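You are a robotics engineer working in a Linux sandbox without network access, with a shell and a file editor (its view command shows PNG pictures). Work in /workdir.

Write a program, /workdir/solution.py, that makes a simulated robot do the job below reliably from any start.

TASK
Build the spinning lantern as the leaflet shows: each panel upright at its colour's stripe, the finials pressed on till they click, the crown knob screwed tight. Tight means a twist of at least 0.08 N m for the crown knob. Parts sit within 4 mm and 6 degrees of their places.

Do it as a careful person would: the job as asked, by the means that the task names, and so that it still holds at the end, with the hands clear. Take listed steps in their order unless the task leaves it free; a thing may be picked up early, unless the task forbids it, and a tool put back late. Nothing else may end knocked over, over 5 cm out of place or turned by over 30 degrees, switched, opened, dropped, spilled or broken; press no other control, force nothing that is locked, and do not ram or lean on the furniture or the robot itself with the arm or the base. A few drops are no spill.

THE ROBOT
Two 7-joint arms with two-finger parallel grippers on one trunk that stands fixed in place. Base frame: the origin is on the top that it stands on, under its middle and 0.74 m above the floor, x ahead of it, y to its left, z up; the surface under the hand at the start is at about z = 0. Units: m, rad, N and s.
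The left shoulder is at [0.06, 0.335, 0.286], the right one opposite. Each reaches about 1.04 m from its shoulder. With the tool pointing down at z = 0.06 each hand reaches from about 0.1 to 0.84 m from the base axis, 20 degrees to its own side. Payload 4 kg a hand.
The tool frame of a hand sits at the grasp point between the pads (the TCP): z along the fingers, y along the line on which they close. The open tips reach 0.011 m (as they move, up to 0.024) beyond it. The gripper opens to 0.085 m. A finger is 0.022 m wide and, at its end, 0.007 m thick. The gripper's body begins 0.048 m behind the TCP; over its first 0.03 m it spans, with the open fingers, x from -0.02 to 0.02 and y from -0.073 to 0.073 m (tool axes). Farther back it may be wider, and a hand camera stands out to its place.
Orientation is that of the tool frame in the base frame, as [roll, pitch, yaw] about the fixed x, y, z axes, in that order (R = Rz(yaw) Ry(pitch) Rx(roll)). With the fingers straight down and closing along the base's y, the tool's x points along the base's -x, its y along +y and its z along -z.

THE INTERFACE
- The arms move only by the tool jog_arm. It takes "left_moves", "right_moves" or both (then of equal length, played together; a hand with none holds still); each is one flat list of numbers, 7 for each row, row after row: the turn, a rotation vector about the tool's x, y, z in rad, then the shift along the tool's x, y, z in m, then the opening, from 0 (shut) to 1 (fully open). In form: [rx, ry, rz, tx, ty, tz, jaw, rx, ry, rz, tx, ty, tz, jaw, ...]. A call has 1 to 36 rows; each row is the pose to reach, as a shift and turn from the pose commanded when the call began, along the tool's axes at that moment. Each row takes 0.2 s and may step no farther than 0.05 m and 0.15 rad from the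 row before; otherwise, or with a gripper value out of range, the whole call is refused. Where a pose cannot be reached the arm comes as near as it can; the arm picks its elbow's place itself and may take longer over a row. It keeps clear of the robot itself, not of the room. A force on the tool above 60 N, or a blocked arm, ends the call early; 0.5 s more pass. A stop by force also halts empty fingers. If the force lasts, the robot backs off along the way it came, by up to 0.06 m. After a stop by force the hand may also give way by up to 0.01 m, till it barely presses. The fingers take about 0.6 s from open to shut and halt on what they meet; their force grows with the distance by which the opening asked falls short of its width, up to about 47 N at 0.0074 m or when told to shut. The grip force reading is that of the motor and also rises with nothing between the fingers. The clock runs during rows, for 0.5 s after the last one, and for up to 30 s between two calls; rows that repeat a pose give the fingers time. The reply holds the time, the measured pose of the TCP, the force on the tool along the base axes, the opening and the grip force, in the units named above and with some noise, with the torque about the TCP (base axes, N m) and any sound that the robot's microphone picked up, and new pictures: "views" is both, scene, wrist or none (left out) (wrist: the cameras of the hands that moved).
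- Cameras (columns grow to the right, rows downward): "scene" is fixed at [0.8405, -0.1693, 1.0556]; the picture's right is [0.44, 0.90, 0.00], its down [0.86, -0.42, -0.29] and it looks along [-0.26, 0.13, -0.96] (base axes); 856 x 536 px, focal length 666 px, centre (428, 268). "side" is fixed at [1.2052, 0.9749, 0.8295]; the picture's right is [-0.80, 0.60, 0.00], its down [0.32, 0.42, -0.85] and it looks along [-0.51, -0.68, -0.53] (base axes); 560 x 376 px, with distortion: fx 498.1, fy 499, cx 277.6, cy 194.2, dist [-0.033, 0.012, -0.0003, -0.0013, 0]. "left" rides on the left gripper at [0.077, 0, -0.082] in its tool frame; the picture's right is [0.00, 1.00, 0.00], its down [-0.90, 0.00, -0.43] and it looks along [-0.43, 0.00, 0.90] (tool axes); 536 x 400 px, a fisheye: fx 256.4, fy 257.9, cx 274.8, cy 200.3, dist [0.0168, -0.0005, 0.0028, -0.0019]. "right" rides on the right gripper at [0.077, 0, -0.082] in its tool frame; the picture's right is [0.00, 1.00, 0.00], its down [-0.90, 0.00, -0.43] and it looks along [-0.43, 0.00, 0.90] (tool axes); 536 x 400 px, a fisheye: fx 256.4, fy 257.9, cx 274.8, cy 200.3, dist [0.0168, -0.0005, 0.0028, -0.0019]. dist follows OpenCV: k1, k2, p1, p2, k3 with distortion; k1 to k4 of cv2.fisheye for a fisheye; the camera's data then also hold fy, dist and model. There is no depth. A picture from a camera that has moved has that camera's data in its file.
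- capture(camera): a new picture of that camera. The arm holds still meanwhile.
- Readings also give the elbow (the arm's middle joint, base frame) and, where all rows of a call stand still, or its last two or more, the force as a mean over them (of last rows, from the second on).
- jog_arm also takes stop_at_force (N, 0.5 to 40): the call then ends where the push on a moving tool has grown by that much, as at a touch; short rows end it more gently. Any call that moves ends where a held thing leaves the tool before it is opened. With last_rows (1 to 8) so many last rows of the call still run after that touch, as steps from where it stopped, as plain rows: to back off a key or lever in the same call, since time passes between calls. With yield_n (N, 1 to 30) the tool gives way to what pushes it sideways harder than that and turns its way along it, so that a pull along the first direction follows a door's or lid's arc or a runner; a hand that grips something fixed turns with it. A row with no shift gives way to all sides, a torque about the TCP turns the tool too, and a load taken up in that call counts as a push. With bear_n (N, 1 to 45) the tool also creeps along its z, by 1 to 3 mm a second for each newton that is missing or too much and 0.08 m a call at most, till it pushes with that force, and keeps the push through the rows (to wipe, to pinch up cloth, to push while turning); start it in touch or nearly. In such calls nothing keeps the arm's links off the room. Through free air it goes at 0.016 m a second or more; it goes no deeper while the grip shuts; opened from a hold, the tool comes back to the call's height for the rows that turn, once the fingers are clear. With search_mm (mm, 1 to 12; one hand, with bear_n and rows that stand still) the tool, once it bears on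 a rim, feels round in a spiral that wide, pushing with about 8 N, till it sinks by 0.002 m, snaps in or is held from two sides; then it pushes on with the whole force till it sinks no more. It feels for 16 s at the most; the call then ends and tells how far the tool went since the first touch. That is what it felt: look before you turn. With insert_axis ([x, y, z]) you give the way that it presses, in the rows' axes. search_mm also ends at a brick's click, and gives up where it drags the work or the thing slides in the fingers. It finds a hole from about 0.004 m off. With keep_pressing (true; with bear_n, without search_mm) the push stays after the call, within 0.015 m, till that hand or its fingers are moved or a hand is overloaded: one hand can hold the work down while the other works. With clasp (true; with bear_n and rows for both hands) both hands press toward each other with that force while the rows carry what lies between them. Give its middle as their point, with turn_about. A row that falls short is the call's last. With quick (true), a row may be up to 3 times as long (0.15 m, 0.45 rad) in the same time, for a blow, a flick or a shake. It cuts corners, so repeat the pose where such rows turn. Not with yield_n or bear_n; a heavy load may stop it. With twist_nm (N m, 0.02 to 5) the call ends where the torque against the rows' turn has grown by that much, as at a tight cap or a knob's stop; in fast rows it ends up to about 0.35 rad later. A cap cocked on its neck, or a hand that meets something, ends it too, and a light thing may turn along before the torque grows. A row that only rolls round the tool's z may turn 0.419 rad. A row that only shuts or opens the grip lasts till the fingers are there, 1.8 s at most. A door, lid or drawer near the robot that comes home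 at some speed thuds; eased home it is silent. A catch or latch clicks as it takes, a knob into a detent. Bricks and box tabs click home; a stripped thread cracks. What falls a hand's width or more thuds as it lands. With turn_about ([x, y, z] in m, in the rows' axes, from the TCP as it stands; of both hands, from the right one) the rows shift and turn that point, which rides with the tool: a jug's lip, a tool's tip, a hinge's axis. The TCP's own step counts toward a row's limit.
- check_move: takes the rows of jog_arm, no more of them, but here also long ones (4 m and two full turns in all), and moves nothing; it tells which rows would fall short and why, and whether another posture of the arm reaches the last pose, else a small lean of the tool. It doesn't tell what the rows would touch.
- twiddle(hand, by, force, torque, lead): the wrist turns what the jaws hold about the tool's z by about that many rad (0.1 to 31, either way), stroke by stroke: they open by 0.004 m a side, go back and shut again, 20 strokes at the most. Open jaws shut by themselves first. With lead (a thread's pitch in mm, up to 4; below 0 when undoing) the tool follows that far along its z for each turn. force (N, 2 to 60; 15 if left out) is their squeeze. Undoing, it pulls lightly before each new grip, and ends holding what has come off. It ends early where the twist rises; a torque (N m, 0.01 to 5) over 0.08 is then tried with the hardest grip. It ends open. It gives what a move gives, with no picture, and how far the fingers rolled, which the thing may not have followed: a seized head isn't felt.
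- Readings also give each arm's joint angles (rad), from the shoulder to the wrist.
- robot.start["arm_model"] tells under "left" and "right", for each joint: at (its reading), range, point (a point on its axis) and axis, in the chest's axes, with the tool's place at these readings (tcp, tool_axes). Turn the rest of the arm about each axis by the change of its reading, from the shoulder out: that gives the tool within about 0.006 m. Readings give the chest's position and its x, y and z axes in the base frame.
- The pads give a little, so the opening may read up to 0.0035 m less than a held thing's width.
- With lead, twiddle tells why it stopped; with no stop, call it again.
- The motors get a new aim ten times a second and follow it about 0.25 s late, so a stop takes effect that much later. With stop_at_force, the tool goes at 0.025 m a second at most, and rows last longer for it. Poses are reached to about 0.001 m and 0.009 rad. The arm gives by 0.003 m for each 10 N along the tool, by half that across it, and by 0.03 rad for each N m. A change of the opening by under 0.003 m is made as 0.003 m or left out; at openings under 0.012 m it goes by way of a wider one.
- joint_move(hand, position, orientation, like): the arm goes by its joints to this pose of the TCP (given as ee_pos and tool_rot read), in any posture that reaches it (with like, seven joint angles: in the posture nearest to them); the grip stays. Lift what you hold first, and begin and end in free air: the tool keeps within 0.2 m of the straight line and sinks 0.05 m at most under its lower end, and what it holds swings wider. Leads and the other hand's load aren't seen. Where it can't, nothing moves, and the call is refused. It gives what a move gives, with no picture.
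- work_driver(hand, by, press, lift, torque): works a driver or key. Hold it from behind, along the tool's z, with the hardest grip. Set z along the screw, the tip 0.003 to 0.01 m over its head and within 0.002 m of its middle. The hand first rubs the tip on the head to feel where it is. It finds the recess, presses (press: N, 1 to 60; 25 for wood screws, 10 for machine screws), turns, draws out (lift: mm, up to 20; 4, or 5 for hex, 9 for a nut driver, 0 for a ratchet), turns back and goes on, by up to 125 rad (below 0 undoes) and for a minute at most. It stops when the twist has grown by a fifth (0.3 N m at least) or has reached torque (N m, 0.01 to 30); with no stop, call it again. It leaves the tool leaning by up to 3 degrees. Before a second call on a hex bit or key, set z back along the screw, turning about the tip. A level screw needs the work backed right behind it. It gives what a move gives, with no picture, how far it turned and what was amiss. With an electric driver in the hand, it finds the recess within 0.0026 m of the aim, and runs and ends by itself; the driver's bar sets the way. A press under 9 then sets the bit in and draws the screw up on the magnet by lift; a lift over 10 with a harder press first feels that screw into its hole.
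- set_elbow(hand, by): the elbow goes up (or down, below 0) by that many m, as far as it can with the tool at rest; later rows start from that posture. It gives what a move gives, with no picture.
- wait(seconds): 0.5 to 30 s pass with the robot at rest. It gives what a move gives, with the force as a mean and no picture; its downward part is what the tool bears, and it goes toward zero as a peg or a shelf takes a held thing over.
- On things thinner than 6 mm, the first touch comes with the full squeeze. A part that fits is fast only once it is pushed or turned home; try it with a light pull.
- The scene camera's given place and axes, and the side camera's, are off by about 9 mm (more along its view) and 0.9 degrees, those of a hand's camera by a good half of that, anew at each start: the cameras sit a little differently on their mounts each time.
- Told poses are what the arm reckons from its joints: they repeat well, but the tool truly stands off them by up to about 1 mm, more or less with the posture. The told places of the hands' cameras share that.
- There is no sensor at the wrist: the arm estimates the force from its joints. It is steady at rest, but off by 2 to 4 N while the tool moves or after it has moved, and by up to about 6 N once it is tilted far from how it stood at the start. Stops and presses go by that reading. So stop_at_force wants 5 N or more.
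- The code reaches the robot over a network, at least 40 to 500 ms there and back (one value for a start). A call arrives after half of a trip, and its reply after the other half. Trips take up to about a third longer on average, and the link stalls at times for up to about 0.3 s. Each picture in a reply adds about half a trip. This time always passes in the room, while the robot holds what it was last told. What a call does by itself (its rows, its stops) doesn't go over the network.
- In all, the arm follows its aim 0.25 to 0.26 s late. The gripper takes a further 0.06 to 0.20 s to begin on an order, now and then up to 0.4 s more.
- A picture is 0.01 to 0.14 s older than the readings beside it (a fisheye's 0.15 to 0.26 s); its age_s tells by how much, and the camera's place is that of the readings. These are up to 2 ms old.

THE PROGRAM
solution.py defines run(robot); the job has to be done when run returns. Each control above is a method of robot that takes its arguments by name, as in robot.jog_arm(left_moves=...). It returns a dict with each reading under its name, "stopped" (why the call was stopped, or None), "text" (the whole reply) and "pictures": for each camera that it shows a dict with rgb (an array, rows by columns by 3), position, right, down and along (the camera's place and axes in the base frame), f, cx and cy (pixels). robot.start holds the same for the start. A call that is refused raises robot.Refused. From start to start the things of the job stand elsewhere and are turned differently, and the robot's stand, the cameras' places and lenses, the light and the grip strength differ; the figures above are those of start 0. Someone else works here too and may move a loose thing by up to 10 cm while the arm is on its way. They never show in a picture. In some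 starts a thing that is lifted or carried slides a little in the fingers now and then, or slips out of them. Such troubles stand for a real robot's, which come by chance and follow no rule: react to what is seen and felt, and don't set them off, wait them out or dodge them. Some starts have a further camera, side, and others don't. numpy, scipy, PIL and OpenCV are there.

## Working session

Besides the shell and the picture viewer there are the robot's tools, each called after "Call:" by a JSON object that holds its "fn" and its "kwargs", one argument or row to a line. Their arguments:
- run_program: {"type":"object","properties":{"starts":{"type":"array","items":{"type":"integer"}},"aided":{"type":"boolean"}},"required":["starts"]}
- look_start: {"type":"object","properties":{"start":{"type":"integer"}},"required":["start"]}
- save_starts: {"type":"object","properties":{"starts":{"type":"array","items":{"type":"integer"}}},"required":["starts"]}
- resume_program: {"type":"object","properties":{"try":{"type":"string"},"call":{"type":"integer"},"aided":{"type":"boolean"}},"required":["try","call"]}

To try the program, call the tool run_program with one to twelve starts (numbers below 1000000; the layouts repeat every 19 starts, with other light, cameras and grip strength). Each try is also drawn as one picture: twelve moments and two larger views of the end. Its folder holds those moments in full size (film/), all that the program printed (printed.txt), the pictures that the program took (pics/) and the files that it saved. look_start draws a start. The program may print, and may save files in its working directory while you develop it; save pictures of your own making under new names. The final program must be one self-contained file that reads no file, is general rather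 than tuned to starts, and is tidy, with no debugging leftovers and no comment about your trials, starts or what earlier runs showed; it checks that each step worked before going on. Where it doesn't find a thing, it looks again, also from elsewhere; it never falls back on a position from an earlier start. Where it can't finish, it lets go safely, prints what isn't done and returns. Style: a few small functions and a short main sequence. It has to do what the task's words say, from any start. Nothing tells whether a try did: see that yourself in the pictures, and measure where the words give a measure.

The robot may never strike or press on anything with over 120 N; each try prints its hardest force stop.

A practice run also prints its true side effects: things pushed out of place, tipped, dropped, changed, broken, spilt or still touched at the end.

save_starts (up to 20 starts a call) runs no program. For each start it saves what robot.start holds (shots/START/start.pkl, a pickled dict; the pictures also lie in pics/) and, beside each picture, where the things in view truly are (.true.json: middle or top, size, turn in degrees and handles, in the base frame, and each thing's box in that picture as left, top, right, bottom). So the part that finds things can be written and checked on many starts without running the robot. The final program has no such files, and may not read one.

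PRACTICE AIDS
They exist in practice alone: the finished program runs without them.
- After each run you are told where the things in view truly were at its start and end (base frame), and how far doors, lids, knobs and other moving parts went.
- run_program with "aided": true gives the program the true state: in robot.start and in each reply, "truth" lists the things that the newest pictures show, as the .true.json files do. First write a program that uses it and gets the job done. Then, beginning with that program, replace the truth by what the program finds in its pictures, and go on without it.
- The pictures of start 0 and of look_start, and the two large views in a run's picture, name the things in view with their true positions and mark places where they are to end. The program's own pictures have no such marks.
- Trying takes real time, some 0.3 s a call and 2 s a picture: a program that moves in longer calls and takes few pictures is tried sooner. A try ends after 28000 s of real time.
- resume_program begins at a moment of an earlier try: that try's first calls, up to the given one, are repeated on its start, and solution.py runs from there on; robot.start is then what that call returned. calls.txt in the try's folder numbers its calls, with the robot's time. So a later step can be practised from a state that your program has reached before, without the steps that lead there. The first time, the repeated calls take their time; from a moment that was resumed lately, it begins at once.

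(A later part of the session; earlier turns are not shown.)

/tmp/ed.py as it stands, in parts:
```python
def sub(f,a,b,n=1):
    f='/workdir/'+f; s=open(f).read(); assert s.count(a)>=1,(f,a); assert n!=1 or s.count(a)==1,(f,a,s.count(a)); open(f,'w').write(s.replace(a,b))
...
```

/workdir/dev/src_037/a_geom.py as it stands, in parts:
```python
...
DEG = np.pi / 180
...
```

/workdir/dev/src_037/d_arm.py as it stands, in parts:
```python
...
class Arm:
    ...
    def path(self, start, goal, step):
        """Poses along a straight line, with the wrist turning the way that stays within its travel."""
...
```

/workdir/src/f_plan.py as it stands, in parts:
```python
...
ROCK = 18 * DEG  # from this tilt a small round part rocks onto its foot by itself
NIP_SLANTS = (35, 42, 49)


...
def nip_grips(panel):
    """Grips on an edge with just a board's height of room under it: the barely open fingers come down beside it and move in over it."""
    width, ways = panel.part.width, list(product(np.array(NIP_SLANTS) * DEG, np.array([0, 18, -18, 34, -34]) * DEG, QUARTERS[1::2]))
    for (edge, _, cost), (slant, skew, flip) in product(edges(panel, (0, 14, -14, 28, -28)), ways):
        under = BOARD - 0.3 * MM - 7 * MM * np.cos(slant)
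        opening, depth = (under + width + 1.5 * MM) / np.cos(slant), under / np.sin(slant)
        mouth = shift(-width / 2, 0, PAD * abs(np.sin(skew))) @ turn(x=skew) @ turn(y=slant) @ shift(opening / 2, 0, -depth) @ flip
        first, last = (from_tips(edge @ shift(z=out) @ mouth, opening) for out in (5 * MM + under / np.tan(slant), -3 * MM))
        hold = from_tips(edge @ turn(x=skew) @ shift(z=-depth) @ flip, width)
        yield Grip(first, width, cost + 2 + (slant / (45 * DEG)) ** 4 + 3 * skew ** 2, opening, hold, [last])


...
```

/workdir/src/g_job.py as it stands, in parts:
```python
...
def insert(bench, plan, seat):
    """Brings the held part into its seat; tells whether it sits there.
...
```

```bash
cd /workdir; cat src/d_arm.py src/e_bench.py
```

```text
# ---------------------------------------------------------------- arms

WIDEST = 0.085
DOWN = turn(y=np.pi)
MOUNT = shift(0.077, 0, -0.0815) @ turn(y=-25.5 * DEG) @ turn(z=np.pi / 2)
UPPER_ARM, FOREARM, WRIST = 0.421, 0.314, 0.31
HULL = skin(HAND + fingers(WIDEST), 25 * MM)


def hand_pose(position, yaw):
    """The fingers straight down; at yaw 0 the camera is on the robot's side."""
    return shift(*position) @ turn(z=yaw) @ DOWN


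def upright(pose):
    return hand_pose(pose[:3, 3], yaw_of(pose @ DOWN))


def raised(pose, height):
    return shift(z=height) @ pose


def at_least(pose, other):
    """The pose, raised to the height of the other if that is higher."""
    return raised(pose, max(0, (other - pose)[2, 3]))


def apart(hand, other):
    """How much room there is between two hands."""
    return cdist(apply(hand, HULL), apply(other, HULL)).min()


class Arm:
    """One arm with its gripper and camera.

    aim is the pose that it was last told and bound how far to the right its wrist may go. Its load is given in the tool frame;
    span is how much of it lies between the fingers, and source where it stood."""

    def __init__(self, robot, name, readings):
        self.robot, self.name, self.readings = robot, name, readings
        self.side = 1 if name == "left" else -1
        self.shoulder = np.array([0.06, 0.335 * self.side, 0.286])
        self.rest, self.bound = hand_pose((0.34, 0.36 * self.side, 0.36), np.pi), -0.4
        self.aim, self.opening, self.camera, self.heard = self.pose, WIDEST, MOUNT, ""
        self.load, self.span, self.source = None, 0, None

    def read(self, reply):
        """Takes in a reply, whose readings both arms share; gives why the call stopped, if it did."""
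        self.reply = reply  #DBG
        self.readings.update(reply)
        self.heard += str(reply.get("heard") or "")
        return reply["stopped"] or ""

    @property
    def pose(self):
        return shift(*self.readings[self.name + "_ee_pos"]) @ turn(*Rotation.from_euler("xyz", self.readings[self.name + "_tool_rot"]).as_rotvec())

    @property
    def gap(self):
        return self.readings[self.name + "_finger_gap"]

    @property
    def held(self):
        """The load where it is now."""
        return Thing(self.load.part, self.pose @ self.load.pose)

    @property
    def swivel(self):
        """How far the elbow has swung out of the upright plane through shoulder and wrist."""
        span = unit(apply(self.pose, (0, 0, -WRIST)) - self.shoulder)
        left, elbow = unit(np.cross(UP, span)), self.readings[self.name + "_elbow"] - self.shoulder
        return np.arctan2(elbow @ left, elbow @ np.cross(span, left))

    def posture(self, pose):
        """With the elbow up: the wrist's distance and bearing from the shoulder, its bend, and its twist from mid-travel."""
        span = apply(pose, (0, 0, -WRIST)) - self.shoulder
        stretch, bearing = np.linalg.norm(span), np.arctan2(span[1], span[0])
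        slope = np.arcsin(span[2] / stretch) - np.arccos(np.clip((stretch ** 2 + FOREARM ** 2 - UPPER_ARM ** 2) / (2 * stretch * FOREARM), -1, 1))
        forearm = np.array([np.cos(bearing), np.sin(bearing), np.tan(slope)]) * np.cos(slope) @ pose[:3, :3]
        return stretch, bearing, np.arccos(np.clip(forearm[2], -1, 1)), np.arctan2(forearm[1], forearm[0])

    def strain(self, pose):
        """0 for an easy pose, 10 and more for one at the arm's limits or out of bounds; twisting swings the elbow out."""
        stretch, _, bend, twist = self.posture(pose)
        return (np.interp(stretch, (0.35, 0.42, 0.66, 0.7, 0.722, 0.735, 0.9), (10, 0, 0, 0.3, 1.5, 10, 50))
                + np.interp(bend, (0.25, 0.5, 1.8, 1.95, 2.05), (10, 0, 0, 1, 10))
                + np.interp(abs(twist), (0, 1.6, 2.3, 2.55, 2.7), (0, 0.05, 0.25, 1, 10))
                + np.interp(self.bound - apply(pose, (0, 0, -WRIST))[1] + 0.1 * max(0, twist), (-0.07, 0, 0.04), (0, 0.6, 10)))

    def drawn_in(self, pose, distance):
        return shift(*unit((self.shoulder - pose[:3, 3])[:2]) * distance) @ pose

    def play(self, poses, **options):
        """Runs through the poses; tells whether it stopped early."""
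        rows = [np.r_[to_six(inv(self.aim) @ pose)[[3, 4, 5, 0, 1, 2]], self.opening / WIDEST] for pose in poses]
        reason = self.read(self.robot.jog_arm(**{self.name + "_moves": np.concatenate(rows).tolist()}, **options))
        miss = to_six(inv(poses[-1]) @ self.pose)
        stopped = bool(reason) or np.linalg.norm(miss[:3]) > 12 * MM or np.linalg.norm(miss[3:]) > 4 * DEG
        if "row's line" in reason:
            line = [pose for first, last in zip([self.aim] + poses, poses) for pose in self.path(first, last, 0.3 * MM)]
            self.aim = min(line, key=lambda pose: np.linalg.norm((pose - self.pose)[:3, 3]))
        else:
            self.aim = self.pose if stopped else poses[-1]
        st(self, 'play%d %s' % (len(poses), {k: v for k, v in options.items() if k != 'insert_axis'} or ''), stopped and not reason)  #DBG
        return stopped

    def path(self, start, goal, step):
        """Poses along a straight line, with the wrist turning the way that stays within its travel."""
        change = np.subtract(self.posture(upright(goal)), self.posture(upright(start)))
        yaw = change[1] + change[3]
        lean = to_six(inv(start) @ turn(z=-yaw) @ goal)[3:]
        line = goal[:3, 3] - start[:3, 3]
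        count = int(max(np.linalg.norm(line) / step, (abs(yaw) + np.linalg.norm(lean)) / 0.145)) + 1
        poses = []
        for part in np.arange(1, count + 1) / count:
            poses.append(turn(z=yaw * part) @ start @ turn(*lean * part))
            poses[-1][:3, 3] = start[:3, 3] + line * part
        return poses

    def through(self, goals, step):
        """Poses from the aim through the goals, with a pause at each."""
        return [pose for start, goal in zip([self.aim, *goals], goals) for pose in self.path(start, goal, step) + [goal]]

    def move(self, *goals, step=0.045):
        """Goes through the goals in straight lines, more gently with a load, and keeps the elbow up; tells whether it got there."""
        poses = self.through(goals, min(step, 0.025) if self.load else step)
        turned = np.cumsum(np.abs(wrap(np.diff([yaw_of(pose @ DOWN) for pose in [self.aim] + poses]))))
        legs = turned // 1.1 + np.arange(len(poses)) // 36
        for leg in np.unique(legs):
            if self.play([pose for pose, own in zip(poses, legs == leg) if own]):
                return False
            if abs(self.swivel) > 0.28:
                before = self.swivel  #DBG
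                self.read(self.robot.set_elbow(hand=self.name, by=0.15))
                st(self, 'ELBOW %.2f -> %.2f' % (before, self.swivel))  #DBG
        error = to_six(inv(self.aim) @ self.pose)
        self.aim = self.aim @ from_six(error * (1 if np.linalg.norm(error[:3]) > 1.5 * MM else 0.3))
        return True

    def feel(self, *legs, force=8):
        """Goes down through the legs, each a goal and a step for each row, till it touches; tells whether it did."""
        poses = [self.aim]
        for goal, step in legs:
            if goal[2, 3] < poses[-1][2, 3]:
                poses += self.path(poses[-1], goal, step)
        touched = any(self.play(poses[first:first + 36], stop_at_force=force) for first in range(1, len(poses), 36))
        lag = (self.pose - self.aim)[2, 3]
        if lag > 2.5 * MM:
            self.aim = raised(self.aim, lag)
        return touched or lag > 2.5 * MM

    def grip(self, opening):
        self.opening = float(np.clip(opening, 0, WIDEST))
        self.play([self.aim])

    def take(self, part, span):
        """Shuts the fingers on so wide a span of a part; tells whether they hold it."""
        self.span = span
        self.grip(min(span, part.width) - part.squeeze)
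        return self.holds()

    def holds(self):
        return self.readings[self.name + "_gripper_force"] > 3 and 0.5 * self.span < self.gap < self.span + 1.5 * MM

    def snap(self):
        view = View(self.robot.capture(camera=self.name)["pictures"][self.name], self.pose @ self.camera)
        view.tool, view.hands = self.pose, [(fingers(self.gap), self.pose)]
        keep(self, view)  #DBG
        return view.behind([])


# ---------------------------------------------------------------- the bench

FIELD = np.array([[0.1, -0.7], [0.9, 0.8]])
BOARD = 8 * MM
HAND_SKIN = skin(HAND, 9 * MM)
SLOTS = [block(None, (-130, 130), (-65, 195), (0, 8))] + [block(None, (x - 8, x + 8), (-38, 38), (0, 30)) for x in (-87, -29, 29, 87)]
TRAY = [block(None, (-130, 130), (-15, 15), (0, 26)), block(None, (-130, 130), (15, 229), (0, 8))]
ON_TRAY = (POST, SPINDLE, ROOF, FINIAL, KNOB)
ROOM = 0.04  # between the two hands
LOOSE = 25 * MM  # a loose part may have been moved to anywhere, so nothing travels lower than over this height


class Trouble(Exception):
    """A step that can't be finished."""


def cells(points):
    return tuple(((points[:, :2].clip(*FIELD) - FIELD[0]) / CELL).round().astype(int).T)


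def survey_poses(arm):
    near, far = (0.22, 0.44) if arm.side > 0 else (-0.12, -0.32)
    return [hand_pose((x, y, 0.22), np.pi) for x, y in ((0.64, near), (0.5, near), (0.5, far), (0.64, far))]


def half_table(arm):
    return TABLE.clip((0, -0.05), None) if arm.side > 0 else TABLE.clip(None, (1, 0.15))


def laid(panel, relief):
    """The pose in which a panel that lies nearly flat comes to rest on the relief, leaving out what towers beside it."""
    heights = relief[cells(panel.skin)]
    under = np.c_[(panel.skin - panel.middle)[:, :2], heights * (heights < panel.skin[:, 2] + 12 * MM)]
    planes, normal = ConvexHull(np.vstack([under, -UP])).equations, panel.pose[:3, 0] * np.sign(panel.pose[2, 0])
    rests = [(-plane[3] / plane[2], plane[:3]) for plane in planes if plane[2] > 0.01]
    lowest = min(height for height, _ in rests)
    height, up = max((rest for rest in rests if rest[0] < lowest + MM), key=lambda rest: rest[1] @ normal)
    return shift(*panel.middle[:2], height + panel.part.width / 2) @ turn(*np.cross(normal, up)) @ shift(*-panel.middle) @ panel.pose


def lies_flat(thing, tilt):
    return thing.part.flat and abs(thing.pose[2, 0]) > np.cos(tilt * DEG)


def stairs(line, levels, step):
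    """Corners that keep a line of poses above its levels; they rise by about a step at a time."""
    levels = np.maximum.accumulate(levels)
    treads, corners = (levels[-1] - levels) // step, []
    for tread in np.unique(treads)[::-1]:
        first, last = np.flatnonzero(treads == tread)[[0, -1]]
        corners += [raised(pose, max(0, levels[last] - pose[2, 3])) for pose in (line[max(first - 1, 0)], line[last])]
    return corners


def row_pose(things):
    """The middle and the direction of a row of things that runs away from the robot."""
    row = np.array([thing.pose[:2, 3] for thing in things])
    along = np.linalg.svd(row - row.mean(0))[2][0]
    return shift(*(row.min(0) + row.max(0)) / 2) @ turn(z=np.arctan(along[1] / along[0]))


class Bench:
    """The arms and all that stands before them.

    racks are the zones in which long parts can stand, doubtful the parts that may be in their seats, blocked the poses
    in which a hand could not take a part, and snags the directions in which a fallen part would not be dragged."""

    def __init__(self, robot):
        readings = dict(robot.start)
        self.robot, self.arms = robot, [Arm(robot, name, readings) for name in ("right", "left")]
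        self.plinth, self.board, self.racks, self.loose, self.built = None, None, {}, [], []
        self.doubtful, self.blocked, self.snags = [], [], []
        # The leaflet leans back from the near edge of the work.
        x = np.arange(FIELD[0, 0], FIELD[1, 0] + CELL, CELL)
        self.ground = np.tile(np.interp(x, (0.27, 0.405), (0.28, 0))[:, None], cells(FIELD)[1][1] + 1).astype(np.float32)

    def other(self, arm):
        return self.arms[arm.side < 0]

    @property
    def carrier(self):
        return next(arm for arm in self.arms if arm.load)

    def near(self, thing):
        """The things that may hide a thing."""
        return [other for other in self.built[1:] + self.loose if other is not thing and np.linalg.norm(other.middle - thing.middle) < 0.17]

    def move_lantern(self, pose):
        change = pose @ inv(self.plinth.pose)
        for thing in self.built + self.doubtful:
            thing.pose = change @ thing.pose

    def add_fixture(self, solids, pose):
        points = apply(pose, skin(solids, CELL / 2))
        np.maximum.at(self.ground, cells(points), points[:, 2])

    def relief(self, margin, without=()):
        """The height of everything over each spot, widened by the margin. Till they are found, parts may stand anywhere."""
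        heights = np.maximum(self.ground, 0 if self.built else 0.155)
        for thing in self.loose + self.built + self.doubtful:
            if thing not in without:
                np.maximum.at(heights, cells(thing.skin), thing.skin[:, 2])
        size = 2 * round(margin / CELL) + 1
        return cv2.dilate(heights, cv2.getStructuringElement(cv2.MORPH_ELLIPSE, (size, size)))

    def update(self, thing, pose):
        """Notes a loose thing's pose, set down on what is under it if it is nearly there."""
        thing.pose, lowest = pose, apply(pose, thing.part.bulk.points)[:, 2].min()
        error = lowest - (BOARD if lowest > BOARD / 2 else 0)
        if abs(error) < 3 * MM and (is_tumbled(thing.part, pose) or not thing.part.racked):
            thing.pose = raised(pose, -error)
        if lies_flat(thing, 25):
            resting = laid(thing, self.relief(0, [thing]))
            if np.abs(apply(resting, thing.part.skin) - apply(pose, thing.part.skin)).max() < 8 * MM:
                thing.pose = resting

    def way(self, arm, goal):
        """Corners up, across and down to the goal, or to as near over it as is safe, even for a load that has slid in the fingers.

        A load is raised only where it has to be. The hand straightens and draws in on the way if the direct one strains the arm."""
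        relief = np.maximum(self.relief(14 * MM), LOOSE)
        body = np.vstack([HAND_SKIN, skin(fingers(arm.gap)), skin(fingers(arm.opening))])
        droop = np.zeros(len(body))
        if arm.load:
            depth = arm.held.skin[:, 2].max() - apply(arm.pose, skin(fingers(arm.gap)))[:, 2].min()
            body, droop = np.vstack([body, arm.load.skin]), np.r_[droop, np.full(len(arm.load.skin), 0.7 * depth)]

        def safe_level(pose):
            points = apply(pose, body)
            return 14 * MM + pose[2, 3] + np.max(relief[cells(points)] + droop - points[:, 2])

        goal = raised(goal, max(0, safe_level(goal) - goal[2, 3]))
        direct = arm.path(arm.aim, goal, 0.015)
        first, middle, last = (upright(pose) for pose in (arm.aim, direct[len(direct) // 2], goal))
        detours = [[middle], [first], [last], [first, last]]
        ways = []
        for vias in [[]] + detours + [[arm.drawn_in(via, 0.05) for via in vias] for vias in detours]:
            corners = [arm.aim]
            for end in (*vias, goal):
                end = raised(end, min(0, (corners[-1] - end)[2, 3])) if arm.load else end
                line = [corners[-1]] + arm.path(corners[-1], end, 0.015)
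                corners += stairs(line, [safe_level(pose) for pose in line], 0.03 if arm.load else 1)
            corners = [corner for corner, after in zip(corners, corners[1:] + [goal]) if not np.allclose(corner, after) and corner is not arm.aim] + [goal]
            ways.append((max(0.3, *map(arm.strain, arm.through(corners, 0.03))) + 0.1 * len(vias), corners))
            if ways[-1][0] < 0.45:
                break
        return min(ways, key=lambda way: way[0])[1]

    def travel(self, arm, goal):
        """Takes a hand to the goal; the other one first goes to rest if it is in the way."""
        other = self.other(arm)
        for attempt in range(3):
            corners = self.way(arm, goal)
            crowded = attempt or min(apart(pose, other.aim) for pose in arm.through(corners, 0.03)) < ROOM
            if crowded and goal is not arm.rest and not other.load:
                self.travel(other, other.rest)
            if arm.move(*corners) or (arm.load and not arm.holds()):
                return
            arm.move(raised(arm.aim, 0.02))
            arm.move(arm.drawn_in(arm.aim, 0.03 * (arm.strain(arm.aim) > 1)))
        raise Trouble(f"the {arm.name} arm's way is blocked")

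    def park(self):
        for arm in self.arms:
            self.travel(arm, arm.rest)

    def snap(self, arm):
        """A hand's picture, with the other hand marked as hiding what is behind it."""
        view, other = arm.snap(), self.other(arm)
        view.hands.append((HAND + fingers(other.gap), other.pose))
        return view

    def look_from(self, arm, poses):
        views = []
        for pose in poses:
            self.travel(arm, pose)
            views.append(arm.snap())
        return views

    def calibrate(self, arm, seed):
        """Looks at the plinth from all round and at the arm's side of the table, and fits the plinth and the hand camera's seat.

        Gives the views, or none if the plinth is not near the seed."""
        ring = [hand_pose(seed[:3, 3] + (0, 0, height), yaw * DEG * arm.side) @ shift(x=-back)
                for yaw, height, back in ((25, 0.26, 0), (100, 0.22, 0.02), (265, 0.22, 0.02), (180, 0.2, 0.04))]
        views = self.look_from(arm, ring)
        starts = likely_places(views, PLINTH, around(seed[:3, 3], 0.14), 1)
        found = refit(views, PLINTH, starts[0], (14, 12, 8, 6)) if starts else None
        if not found or np.linalg.norm((found.pose - seed)[:2, 3]) > 0.03:
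            return self.calibrate(arm, found.pose) if found and found.support > 0.15 else []
        arm.move(raised(ring[-1], -0.09))
        views.append(arm.snap())
        arm.move(ring[-1])
        views += self.look_from(arm, survey_poses(arm))
        found, camera = fit_camera(views, found.pose)
        log('calibrated', arm.name, s6(found.pose), found.support, s6(inv(MOUNT) @ camera))  #DBG
        if found.support < 0.6:
            return []
        self.plinth, arm.camera = Thing(PLINTH, found.pose), camera
        return views

    def survey(self):
        """Finds the plinth and the loose parts."""
        self.park()
        picture = self.robot.capture(camera="scene")["pictures"]["scene"]
        camera = np.vstack([np.array([picture[key] for key in ("right", "down", "along", "position")]).T, (0, 0, 0, 1)])
        seeds, views = likely_places([View(picture, camera)], PLINTH, TABLE, 3), {}
        for arm in self.arms:
            views[arm] = next(filter(None, (self.calibrate(arm, seed) for seed in seeds)), None)
            if not views[arm]:
                raise Trouble("the plinth was not found")
            seeds = [self.plinth.pose] + seeds
        self.built = [self.plinth]
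        for part in KIT:
            for arm in self.arms_for(part):
                self.note(search, part, views[arm], half_table(arm))
        for part in (POST, SPINDLE, *PANELS.values()):
            if self.missing(part):
                self.look_for(part)
        self.add_racks()

    def arms_for(self, part):
        return self.arms[::-1] if part in ON_TRAY else self.arms

    def add_racks(self):
        """The panels stand in slots on a board, with a cabinet beyond them, and the posts squarely in a row along the edge of a tray."""
        panels, posts = ([thing for thing in self.loose if thing.part in kinds] for kinds in (PANELS.values(), (POST, SPINDLE)))
        if len(panels) < 3 or len(posts) < 3:
            raise Trouble("the panels and posts were not found")
        self.board, tray = row_pose(panels), row_pose(posts)
        self.racks = {part: around((self.board if part.flat else tray)[:2, 3], np.array([0.16, 0.04])) for part in KIT if part.racked}
        self.add_fixture(SLOTS, self.board)
        self.add_fixture(TRAY, tray)
        for arm in self.arms:
            arm.bound = self.board[1, 3] - 0.18
        for thing in posts:
            thing.pose = thing.pose @ turn(z=yaw_of(inv(thing.pose) @ tray) * (thing.part is POST))

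    def missing(self, part):
        return KIT[part] - sum(thing.part is part for thing in self.loose + self.built)

    def note(self, finder, part, views, zone):
        """Adds the missing parts of a kind that a finder makes out in the zone, and gives them."""
        count = self.missing(part)
        things = finder(views, part, zone, self.loose + self.built, count) if count else []
        for thing in things:
            log('found', part.name, s6(thing.pose), round(getattr(thing, 'support', 0), 2))  #DBG
            self.update(thing, thing.pose)
        self.loose += things
        return things

    def review(self, views):
        """Follows the loose parts that a falling one may have pushed aside."""
        for thing in (thing for thing in self.loose if not thing.part.racked):
            found = refit(views, thing.part, thing.pose, (12, 9, 6, 4, 3, 2))
            if found.support > 0.6 and found.count > 40:
                log('   review', thing.part.name, '%.2f/%d' % (found.support, found.count), (Thing(thing.part, found.pose).middle - thing.middle) * 1e3)  #DBG
                self.update(thing, found.pose)
                thing.views = list(views)

    def look_for(self, part, point=None):
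        """Searches for missing parts of a kind, round a point, if there is one, and then all over the table; gives those it finds.

        A part that has left its rack has most likely tumbled; for the others that is thought of last."""
        stations = [(arm, survey_poses(arm), half_table(arm)) for arm in self.arms_for(part)]
        if point is not None:
            spots = [np.r_[point[:2] + step, 0.21].clip((0.47, self.arms[0].bound + 0.05, 0), (0.66, 0.5, 1))
                     for step in ((-0.06, -0.05), (-0.06, 0.05), (0.02, 0))]
            arm = self.arms[int(point[1] > self.plinth.pose[1, 3])]
            stations.insert(0, (arm, [hand_pose(spot, np.pi) for spot in spots], around(point, 0.17).clip(*TABLE)))
        untried = []
        for arm, poses, zone in stations:
            views = self.look_from(arm, poses)
            self.review(views)
            untried.append((views, zone))
            things = self.note(search, part, views, self.racks.get(part, zone))
            if not things and part in self.racks:
                things = self.note(search_tumbled, part, *untried.pop())
            if things:
                return things
        return next(filter(None, (self.note(search_tumbled, part, *looks) for looks in untried if self.racks)), [])
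```

```bash
cd /workdir; cat dev/x_fast.py; echo ------; cat dev/x_drop2.py; echo ------; cat dev/x_s.py; echo -----; cat dev/x_nip.py; echo -----; cat dev/resume.sh; cat dev/sal.sh; cat dev/digest.sh
```

```text
# harness: after the survey, lets panels fall again and again and picks them up; pictures during scoops
LIMIT=1700; END=[1e99]
def reach_in(arm, clear, hand, grip):
    scoop = len(grip.path) > 1
    arm.feel((clear, 5 * MM), (raised(hand, -3 * MM * scoop), 5 * MM))
    log('REACH scoop' if scoop else 'REACH wedge', '%.1f' % ((arm.pose-hand)[2,3]*1e3), 'sl %.0f sk %.0f' % (np.arcsin(abs(grip.pose[0,2]))/DEG, np.arctan(np.divide(*sorted(abs(grip.pose[1:3,2]))))/DEG))
    if arm.pose[2, 3] - hand[2, 3] > 2.5 * MM:
        return False
    if scoop:
        steps=[raised(hand,(arm.pose-hand)[2,3]) @ inv(grip.pose) @ step for step in grip.path[1:]]
        mid=steps[1].copy(); mid[:3,3]=.7*steps[0][:3,3]+.3*steps[1][:3,3]
        for part in (steps[:2],steps[2:]):
            if arm.play(arm.through(part, 8 * MM), stop_at_force=15): break
            arm.snap()
    return True
def regrip(bench,arm,goal): return Plan(0,arm,arm.held,None,goal)
def drop(bench,arm,rng):
    part=arm.load.part
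    k=rng.uniform(.2,.75); spot=(1-k)*np.r_[bench.board[:2,3]+(rng.uniform(-.09,.09),0),0]+k*bench.plinth.middle
    held=arm.held; low=held.skin[:,2].min()
    goal=shift(*(spot-held.middle)[:2],.06-low)@arm.aim
    bench.travel(arm,goal)
    log('DROP',part.name,s6(arm.held.pose)); arm.load=None; arm.grip(.04); arm.move(raised(arm.aim,.03))
    bench.look_for(part,arm.pose[:3,3])
def build(bench):
    bench.survey(); bench.seats=leaflet(bench); rng=np.random.default_rng(int(abs(bench.plinth.pose[0,3])*1e7))
    for seat in bench.seats[:9]: mount(bench,seat)
    t0=time.time(); END[0]=t0+LIMIT+400
    for i in range(9,13):
        seat=bench.seats[i]; part=seat.part; goal=bench.plinth.pose@seat.pose; log('STEP',i,part.name,'call',CALLS[0],'wall %.0f'%(time.time()-T0))
        try:
            plan=pick(bench,part,goal)
            while time.time()-t0<LIMIT:
                drop(bench,plan.arm,rng); bench.blocked=[]
                plan=pick(bench,part,goal); log('SALVAGED',part.name)
        except (Trouble,Slip) as t:
            log('FAILED',part.name,repr(t)); print('failed',part.name)
            for a in bench.arms:
                if a.load: a.load=None; a.grip(.04)
        if time.time()-t0>LIMIT: break
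    for a in bench.arms:
        if a.load: drop(bench,a,rng)
_grab=grab
def grab(bench,plan):
    if time.time()>END[0]: raise Trouble('time')
    return _grab(bench,plan)
------
# harness: builds up to the posts, then lets each panel fall on its way (twice), to practise picking it up again
_take=Arm.take
SHOOT=[False]
def take(self,part,span):
    if SHOOT[0] and part.flat: self.snap()
    return _take(self,part,span)
Arm.take=take
def drop(bench,plan,rng,src):
    arm=plan.arm; part=arm.load.part
    end=raised(plan.goal,.13)@inv(arm.load.pose)
    if src is not None:
        start=raised(src,.03); p=start[:3,3]
        bench.travel(arm,shift(*(p-arm.held.pose[:3,3]))@arm.aim)
    poses=arm.through(bench.way(arm,end),.02); k=max(1,int(len(poses)*rng.uniform(.1,.85)))
    if min(apart(q,bench.other(arm).aim) for q in poses[:k])<ROOM: bench.travel(bench.other(arm),bench.other(arm).rest)
    for i in range(0,k,30): arm.play(poses[i:min(k,i+30)])
    log('DROP',part.name,s6(arm.held.pose)); arm.load=None; arm.grip(.03); arm.move(raised(arm.aim,.03))
    bench.look_for(part,arm.pose[:3,3])
def build(bench):
    bench.survey(); bench.seats=leaflet(bench); rng=np.random.default_rng(int(abs(bench.plinth.pose[0,3])*1e7))
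    for seat in bench.seats[:9]: mount(bench,seat)
    for i in range(9,13):
        seat=bench.seats[i]; part=seat.part; goal=bench.plinth.pose@seat.pose; log('STEP',i,part.name,'call',CALLS[0],'wall %.0f'%(time.time()-T0))
        try:
            SHOOT[0]=False; plan=pick(bench,part,goal); src=plan.thing.pose
            drop(bench,plan,rng,None); SHOOT[0]=True
            plan=pick(bench,part,goal); log('SALVAGED',part.name)
            if time.time()-T0<3600:
                drop(bench,plan,rng,shift(src[0,3],bench.board[1,3]+.05,.03))
            else:
                global_pick=globals()['pick']
                def once(*a): globals()['pick']=global_pick; return plan
                globals()['pick']=once
            mount(bench,seat); log('MOUNTED',part.name)
        except (Trouble,Slip) as t:
            log('FAILED',part.name,repr(t)); print('failed',part.name)
            for a in bench.arms:
                if a.load: a.load=None; a.grip(.04)
        if time.time()-T0>4500: break
------
# harness: the step's part has fallen near SPOT; mounts just that one
SPOT=A(.63,-.054,.01)
def build(bench):
    for a in bench.arms: a.aim=a.pose; a.opening=a.gap
    seat=next(s for s in bench.seats if s.thing is None)
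    bench.loose=[t for t in bench.loose if t.part is not seat.part]
    bench.look_for(seat.part,SPOT)
    mount(bench,seat); print('mounted')
-----
# harness: the step's panel lies near SPOT; nips it again and again at different slants, laying it back each time
SPOT=A(.67,-.05,.01); CYCLE=[35,45,55,40,50,60]; N=[0]; AT=[None]; LIMIT=1300
_take=Arm.take
def take(self,part,span):
    self.snap(); AT[0]=self.aim; r=_take(self,part,span); self.snap(); log('SHUT gap %.1f'%(self.gap*1e3),self.readings[self.name+'_ft_force']); return r
Arm.take=take
_reach=reach_in
def reach_in(arm,clear,hand,grip):
    r=_reach(arm,clear,hand,grip)
    log('REACH', 'nip' if len(grip.path)>1 else 'wedge','%.1f'%((arm.pose-hand)[2,3]*1e3),'sl %.0f sk %.0f' % (np.arcsin(abs(grip.pose[0,2]))/DEG, np.arctan(np.divide(*sorted(abs(grip.pose[1:3,2]))))/DEG)); return r
_grab=grab
def grab(bench,plan):
    global NIP_SLANTS
    if time.time()-T0>LIMIT: raise Trouble('time')
    r=_grab(bench,plan); N[0]+=1; NIP_SLANTS=(CYCLE[N[0]%len(CYCLE)],); bench.blocked=[]
    return r
def regrip(bench,arm,goal): return Plan(0,arm,arm.held,None,goal)
def build(bench):
    global NIP_SLANTS
    NIP_SLANTS=(CYCLE[0],)
    for a in bench.arms: a.aim=a.pose; a.opening=a.gap
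    seat=next(s for s in bench.seats if s.thing is None); part=seat.part
    bench.loose=[t for t in bench.loose if t.part is not part]
    bench.look_for(part,SPOT)
    while True:
        arm=pick(bench,part,bench.plinth.pose@seat.pose).arm; log('SALVAGED',part.name,'gap %.1f'%(arm.gap*1e3)); arm.snap()
        arm.feel((raised(AT[0],.012),.004)); arm.load=None; arm.grip(.022)
        out=arm.aim@shift(z=-.02); arm.move(out,raised(out,.04)); log('DROP'); bench.look_for(part,AT[0][:3,3])
-----
#!/bin/bash
# usage: resume.sh run_dir step [extra]  -> builds solution.py that resumes there, prints the call number
cd /workdir; f=$(printf "%s/state%02d.pkz" $1 $2); echo "RESUME='$(base64 -w0 $f)'" > /tmp/res.py; dev/build.sh dev/dbg.py /tmp/res.py $3; grep "^STEP $2 " $1/log.txt
#!/bin/bash
# usage: sal.sh RUN : summary of the salvage attempts of a drop harness run
for r in /workdir/runs/$(printf %03d $((10#$1)))_*; do echo "== $(basename $r)"; awk '/^DROP/{f=1} f' $r/log.txt | grep -E '^(DROP|PICK|REACH|SALV|FAILED|DRAG|PUSH|  ! g|  view)' | sed -E -e 's/ grip \[[^]]*\]//' -e 's/ hold \[[^]]*\]//' -e 's/ goal .*//' -e 's/PICK [a-z]* panel (.)[a-z]* cost/\1/' -e 's/^DROP.*/DROP/' -e 's/\.[0-9] / /g' -e 's/Trouble..the [a-z]+ panel//' -e 's/(SALVAGED|FAILED) [a-z]+ panel/\1/' -e 's/REACH //' -e 's/  ! grab failed/X/' -e 's/ at / /' | awk '/^  view/{if(!v)v=$2;next}{printf "%s%s", (v?" v"v:""), (/^(DROP|[lr] |DRAG|PUSH)/?"\n":" | ") $0; v=""}' | cut -c1-${2:-150}; echo; done
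#!/bin/bash
# usage: digest.sh RUN [width]
for r in /workdir/runs/$(printf %03d $((10#$1)))_*; do echo "== $(basename $r) $(cat $r/printed.txt | tr '\n' ' ')"; /workdir/dev/sum.sh $r ${2:-150} | grep -vE '^STEP [0-9]+ [a-z ]+ #[0-9]+ \|   height -?[0-2]\.[0-9] ( \|   tip at -?[01]\.[0-9])?$' | grep -vE '^$|^END' | sed -e 's/ *TEXT fingers rolled: \([0-9.]*\) | strokes: [0-9]*/ roll \1/' -e 's/| stopped: the twist at the wrist rose to the torque asked for/TIGHT/' -e 's/ \[[-0-9., ]*\]$//' | awk '/^ +roll/{printf "%s",$0;next}{printf "\n%s",$0}'; echo; done
```

```bash
cd /workdir; cat /tmp/ed.py; python3 - <<'E'
import sys; sys.path.insert(0,'/tmp')
from ed import *
sub('src/f_plan.py','NIP_SLANTS = (35, 42, 49)\n','',1)
sub('src/f_plan.py','np.array(NIP_SLANTS) * DEG','np.array([35, 40, 45]) * DEG',1)
E
sed -i 's/^SPOT=.*/SPOT=A(.67,-.05,.01)/' dev/x_s.py
ls runs/037_start105/*.pkz; dev/resume.sh runs/037_start105 9 dev/x_s.py; sed -n 238,244p runs/037_start105/calls.txt | cut -c1-150
```

```text
def sub(f,a,b,n=1):
    f='/workdir/'+f; s=open(f).read(); assert s.count(a)>=1,(f,a); assert n!=1 or s.count(a)==1,(f,a,s.count(a)); open(f,'w').write(s.replace(a,b))
def between(f,a,b,new):
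    f='/workdir/'+f; s=open(f).read(); i=s.index(a); j=s.index(b,i+1) if b else len(s); open(f,'w').write(s[:i]+new+s[j:])
runs/037_start105/state00.pkz
runs/037_start105/state01.pkz
runs/037_start105/state02.pkz
runs/037_start105/state03.pkz
runs/037_start105/state04.pkz
runs/037_start105/state05.pkz
runs/037_start105/state06.pkz
runs/037_start105/state07.pkz
runs/037_start105/state08.pkz
runs/037_start105/state09.pkz
1930 solution.py
STEP 9 blue panel call 219 wall 756
238 506.5 s jog_arm
239 509.9 s jog_arm
240 516.3 s jog_arm
241 517.5 s jog_arm
242 520.1 s jog_arm
243 520.4 s capture
244 522.4 s jog_arm
```

Call:
{"fn": "resume_program", "kwargs": {
  "try": "037_start105",
  "call": 241
}}

```text
start 105: the program ran to its end; ended at 697 s after 58 calls; force stops 0; side effects: none; picture: runs/039_start105/film.png
truly, at the start (base frame, m): lantern plinth middle [0.552, 0.107, 0.013], turned -82.0 degrees; battery tea light middle [0.712, -0.179, 0.014], turned 100.0 degrees; battery tea light middle [0.665, -0.058, 0.019], turned 90.0 degrees; lantern spindle middle [0.556, 0.269, 0.068], turned 93.0 degrees; picture drum middle [0.587, -0.09, 0.028], turned 90.0 degrees; vane wheel middle [0.482, -0.052, 0.018], turned -124.0 degrees; grooved post middle [0.66, 0.275, 0.082], turned 93.0 degrees; grooved post middle [0.608, 0.272, 0.082], turned 93.0 degrees; grooved post middle [0.504, 0.267, 0.082], turned 93.0 degrees; grooved post middle [0.452, 0.264, 0.082], turned 93.0 degrees; red lantern panel middle [0.65, -0.225, 0.061], turned 90.0 degrees; yellow lantern panel middle [0.592, -0.225, 0.061], turned 90.0 degrees; green lantern panel middle [0.534, -0.225, 0.061], turned 90.0 degrees; blue lantern panel middle [0.476, -0.225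, 0.061], turned 90.0 degrees; roof frame middle [0.459, 0.475, 0.023], turned 71.0 degrees; corner finial middle [0.658, 0.335, 0.019], turned 93.0 degrees
truly, at the end (base frame, m): lantern plinth middle [0.552, 0.107, 0.013], turned -82.0 degrees; battery tea light middle [0.549, 0.136, 0.029], turned -173.0 degrees; battery tea light middle [0.556, 0.08, 0.029], turned 67.0 degrees; lantern spindle middle [0.552, 0.107, 0.068], turned 33.0 degrees; picture drum middle [0.552, 0.107, 0.091], turned 88.0 degrees; vane wheel middle [0.552, 0.107, 0.121], turned -74.0 degrees; grooved post middle [0.614, 0.06, 0.081], turned 98.0 degrees; grooved post middle [0.599, 0.169, 0.081], turned 98.0 degrees; grooved post middle [0.505, 0.045, 0.081], turned 98.0 degrees; grooved post middle [0.49, 0.154, 0.081], turned 98.0 degrees; red lantern panel middle [0.651, -0.226, 0.061], turned 90.0 degrees; yellow lantern panel middle [0.593, -0.225, 0.061], turned 90.0 degrees; green lantern panel middle [0.535, -0.225, 0.061], turned 90.0 degrees; blue lantern panel middle [0.544, 0.162, 0.079], turned 9.0 degrees; roof frame middle [0.459, 0.475, 0.023], turned 71.0 degrees; corner finial middle [0.658, 0.335, 0.019], turned 93.0 degrees
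mounted
```

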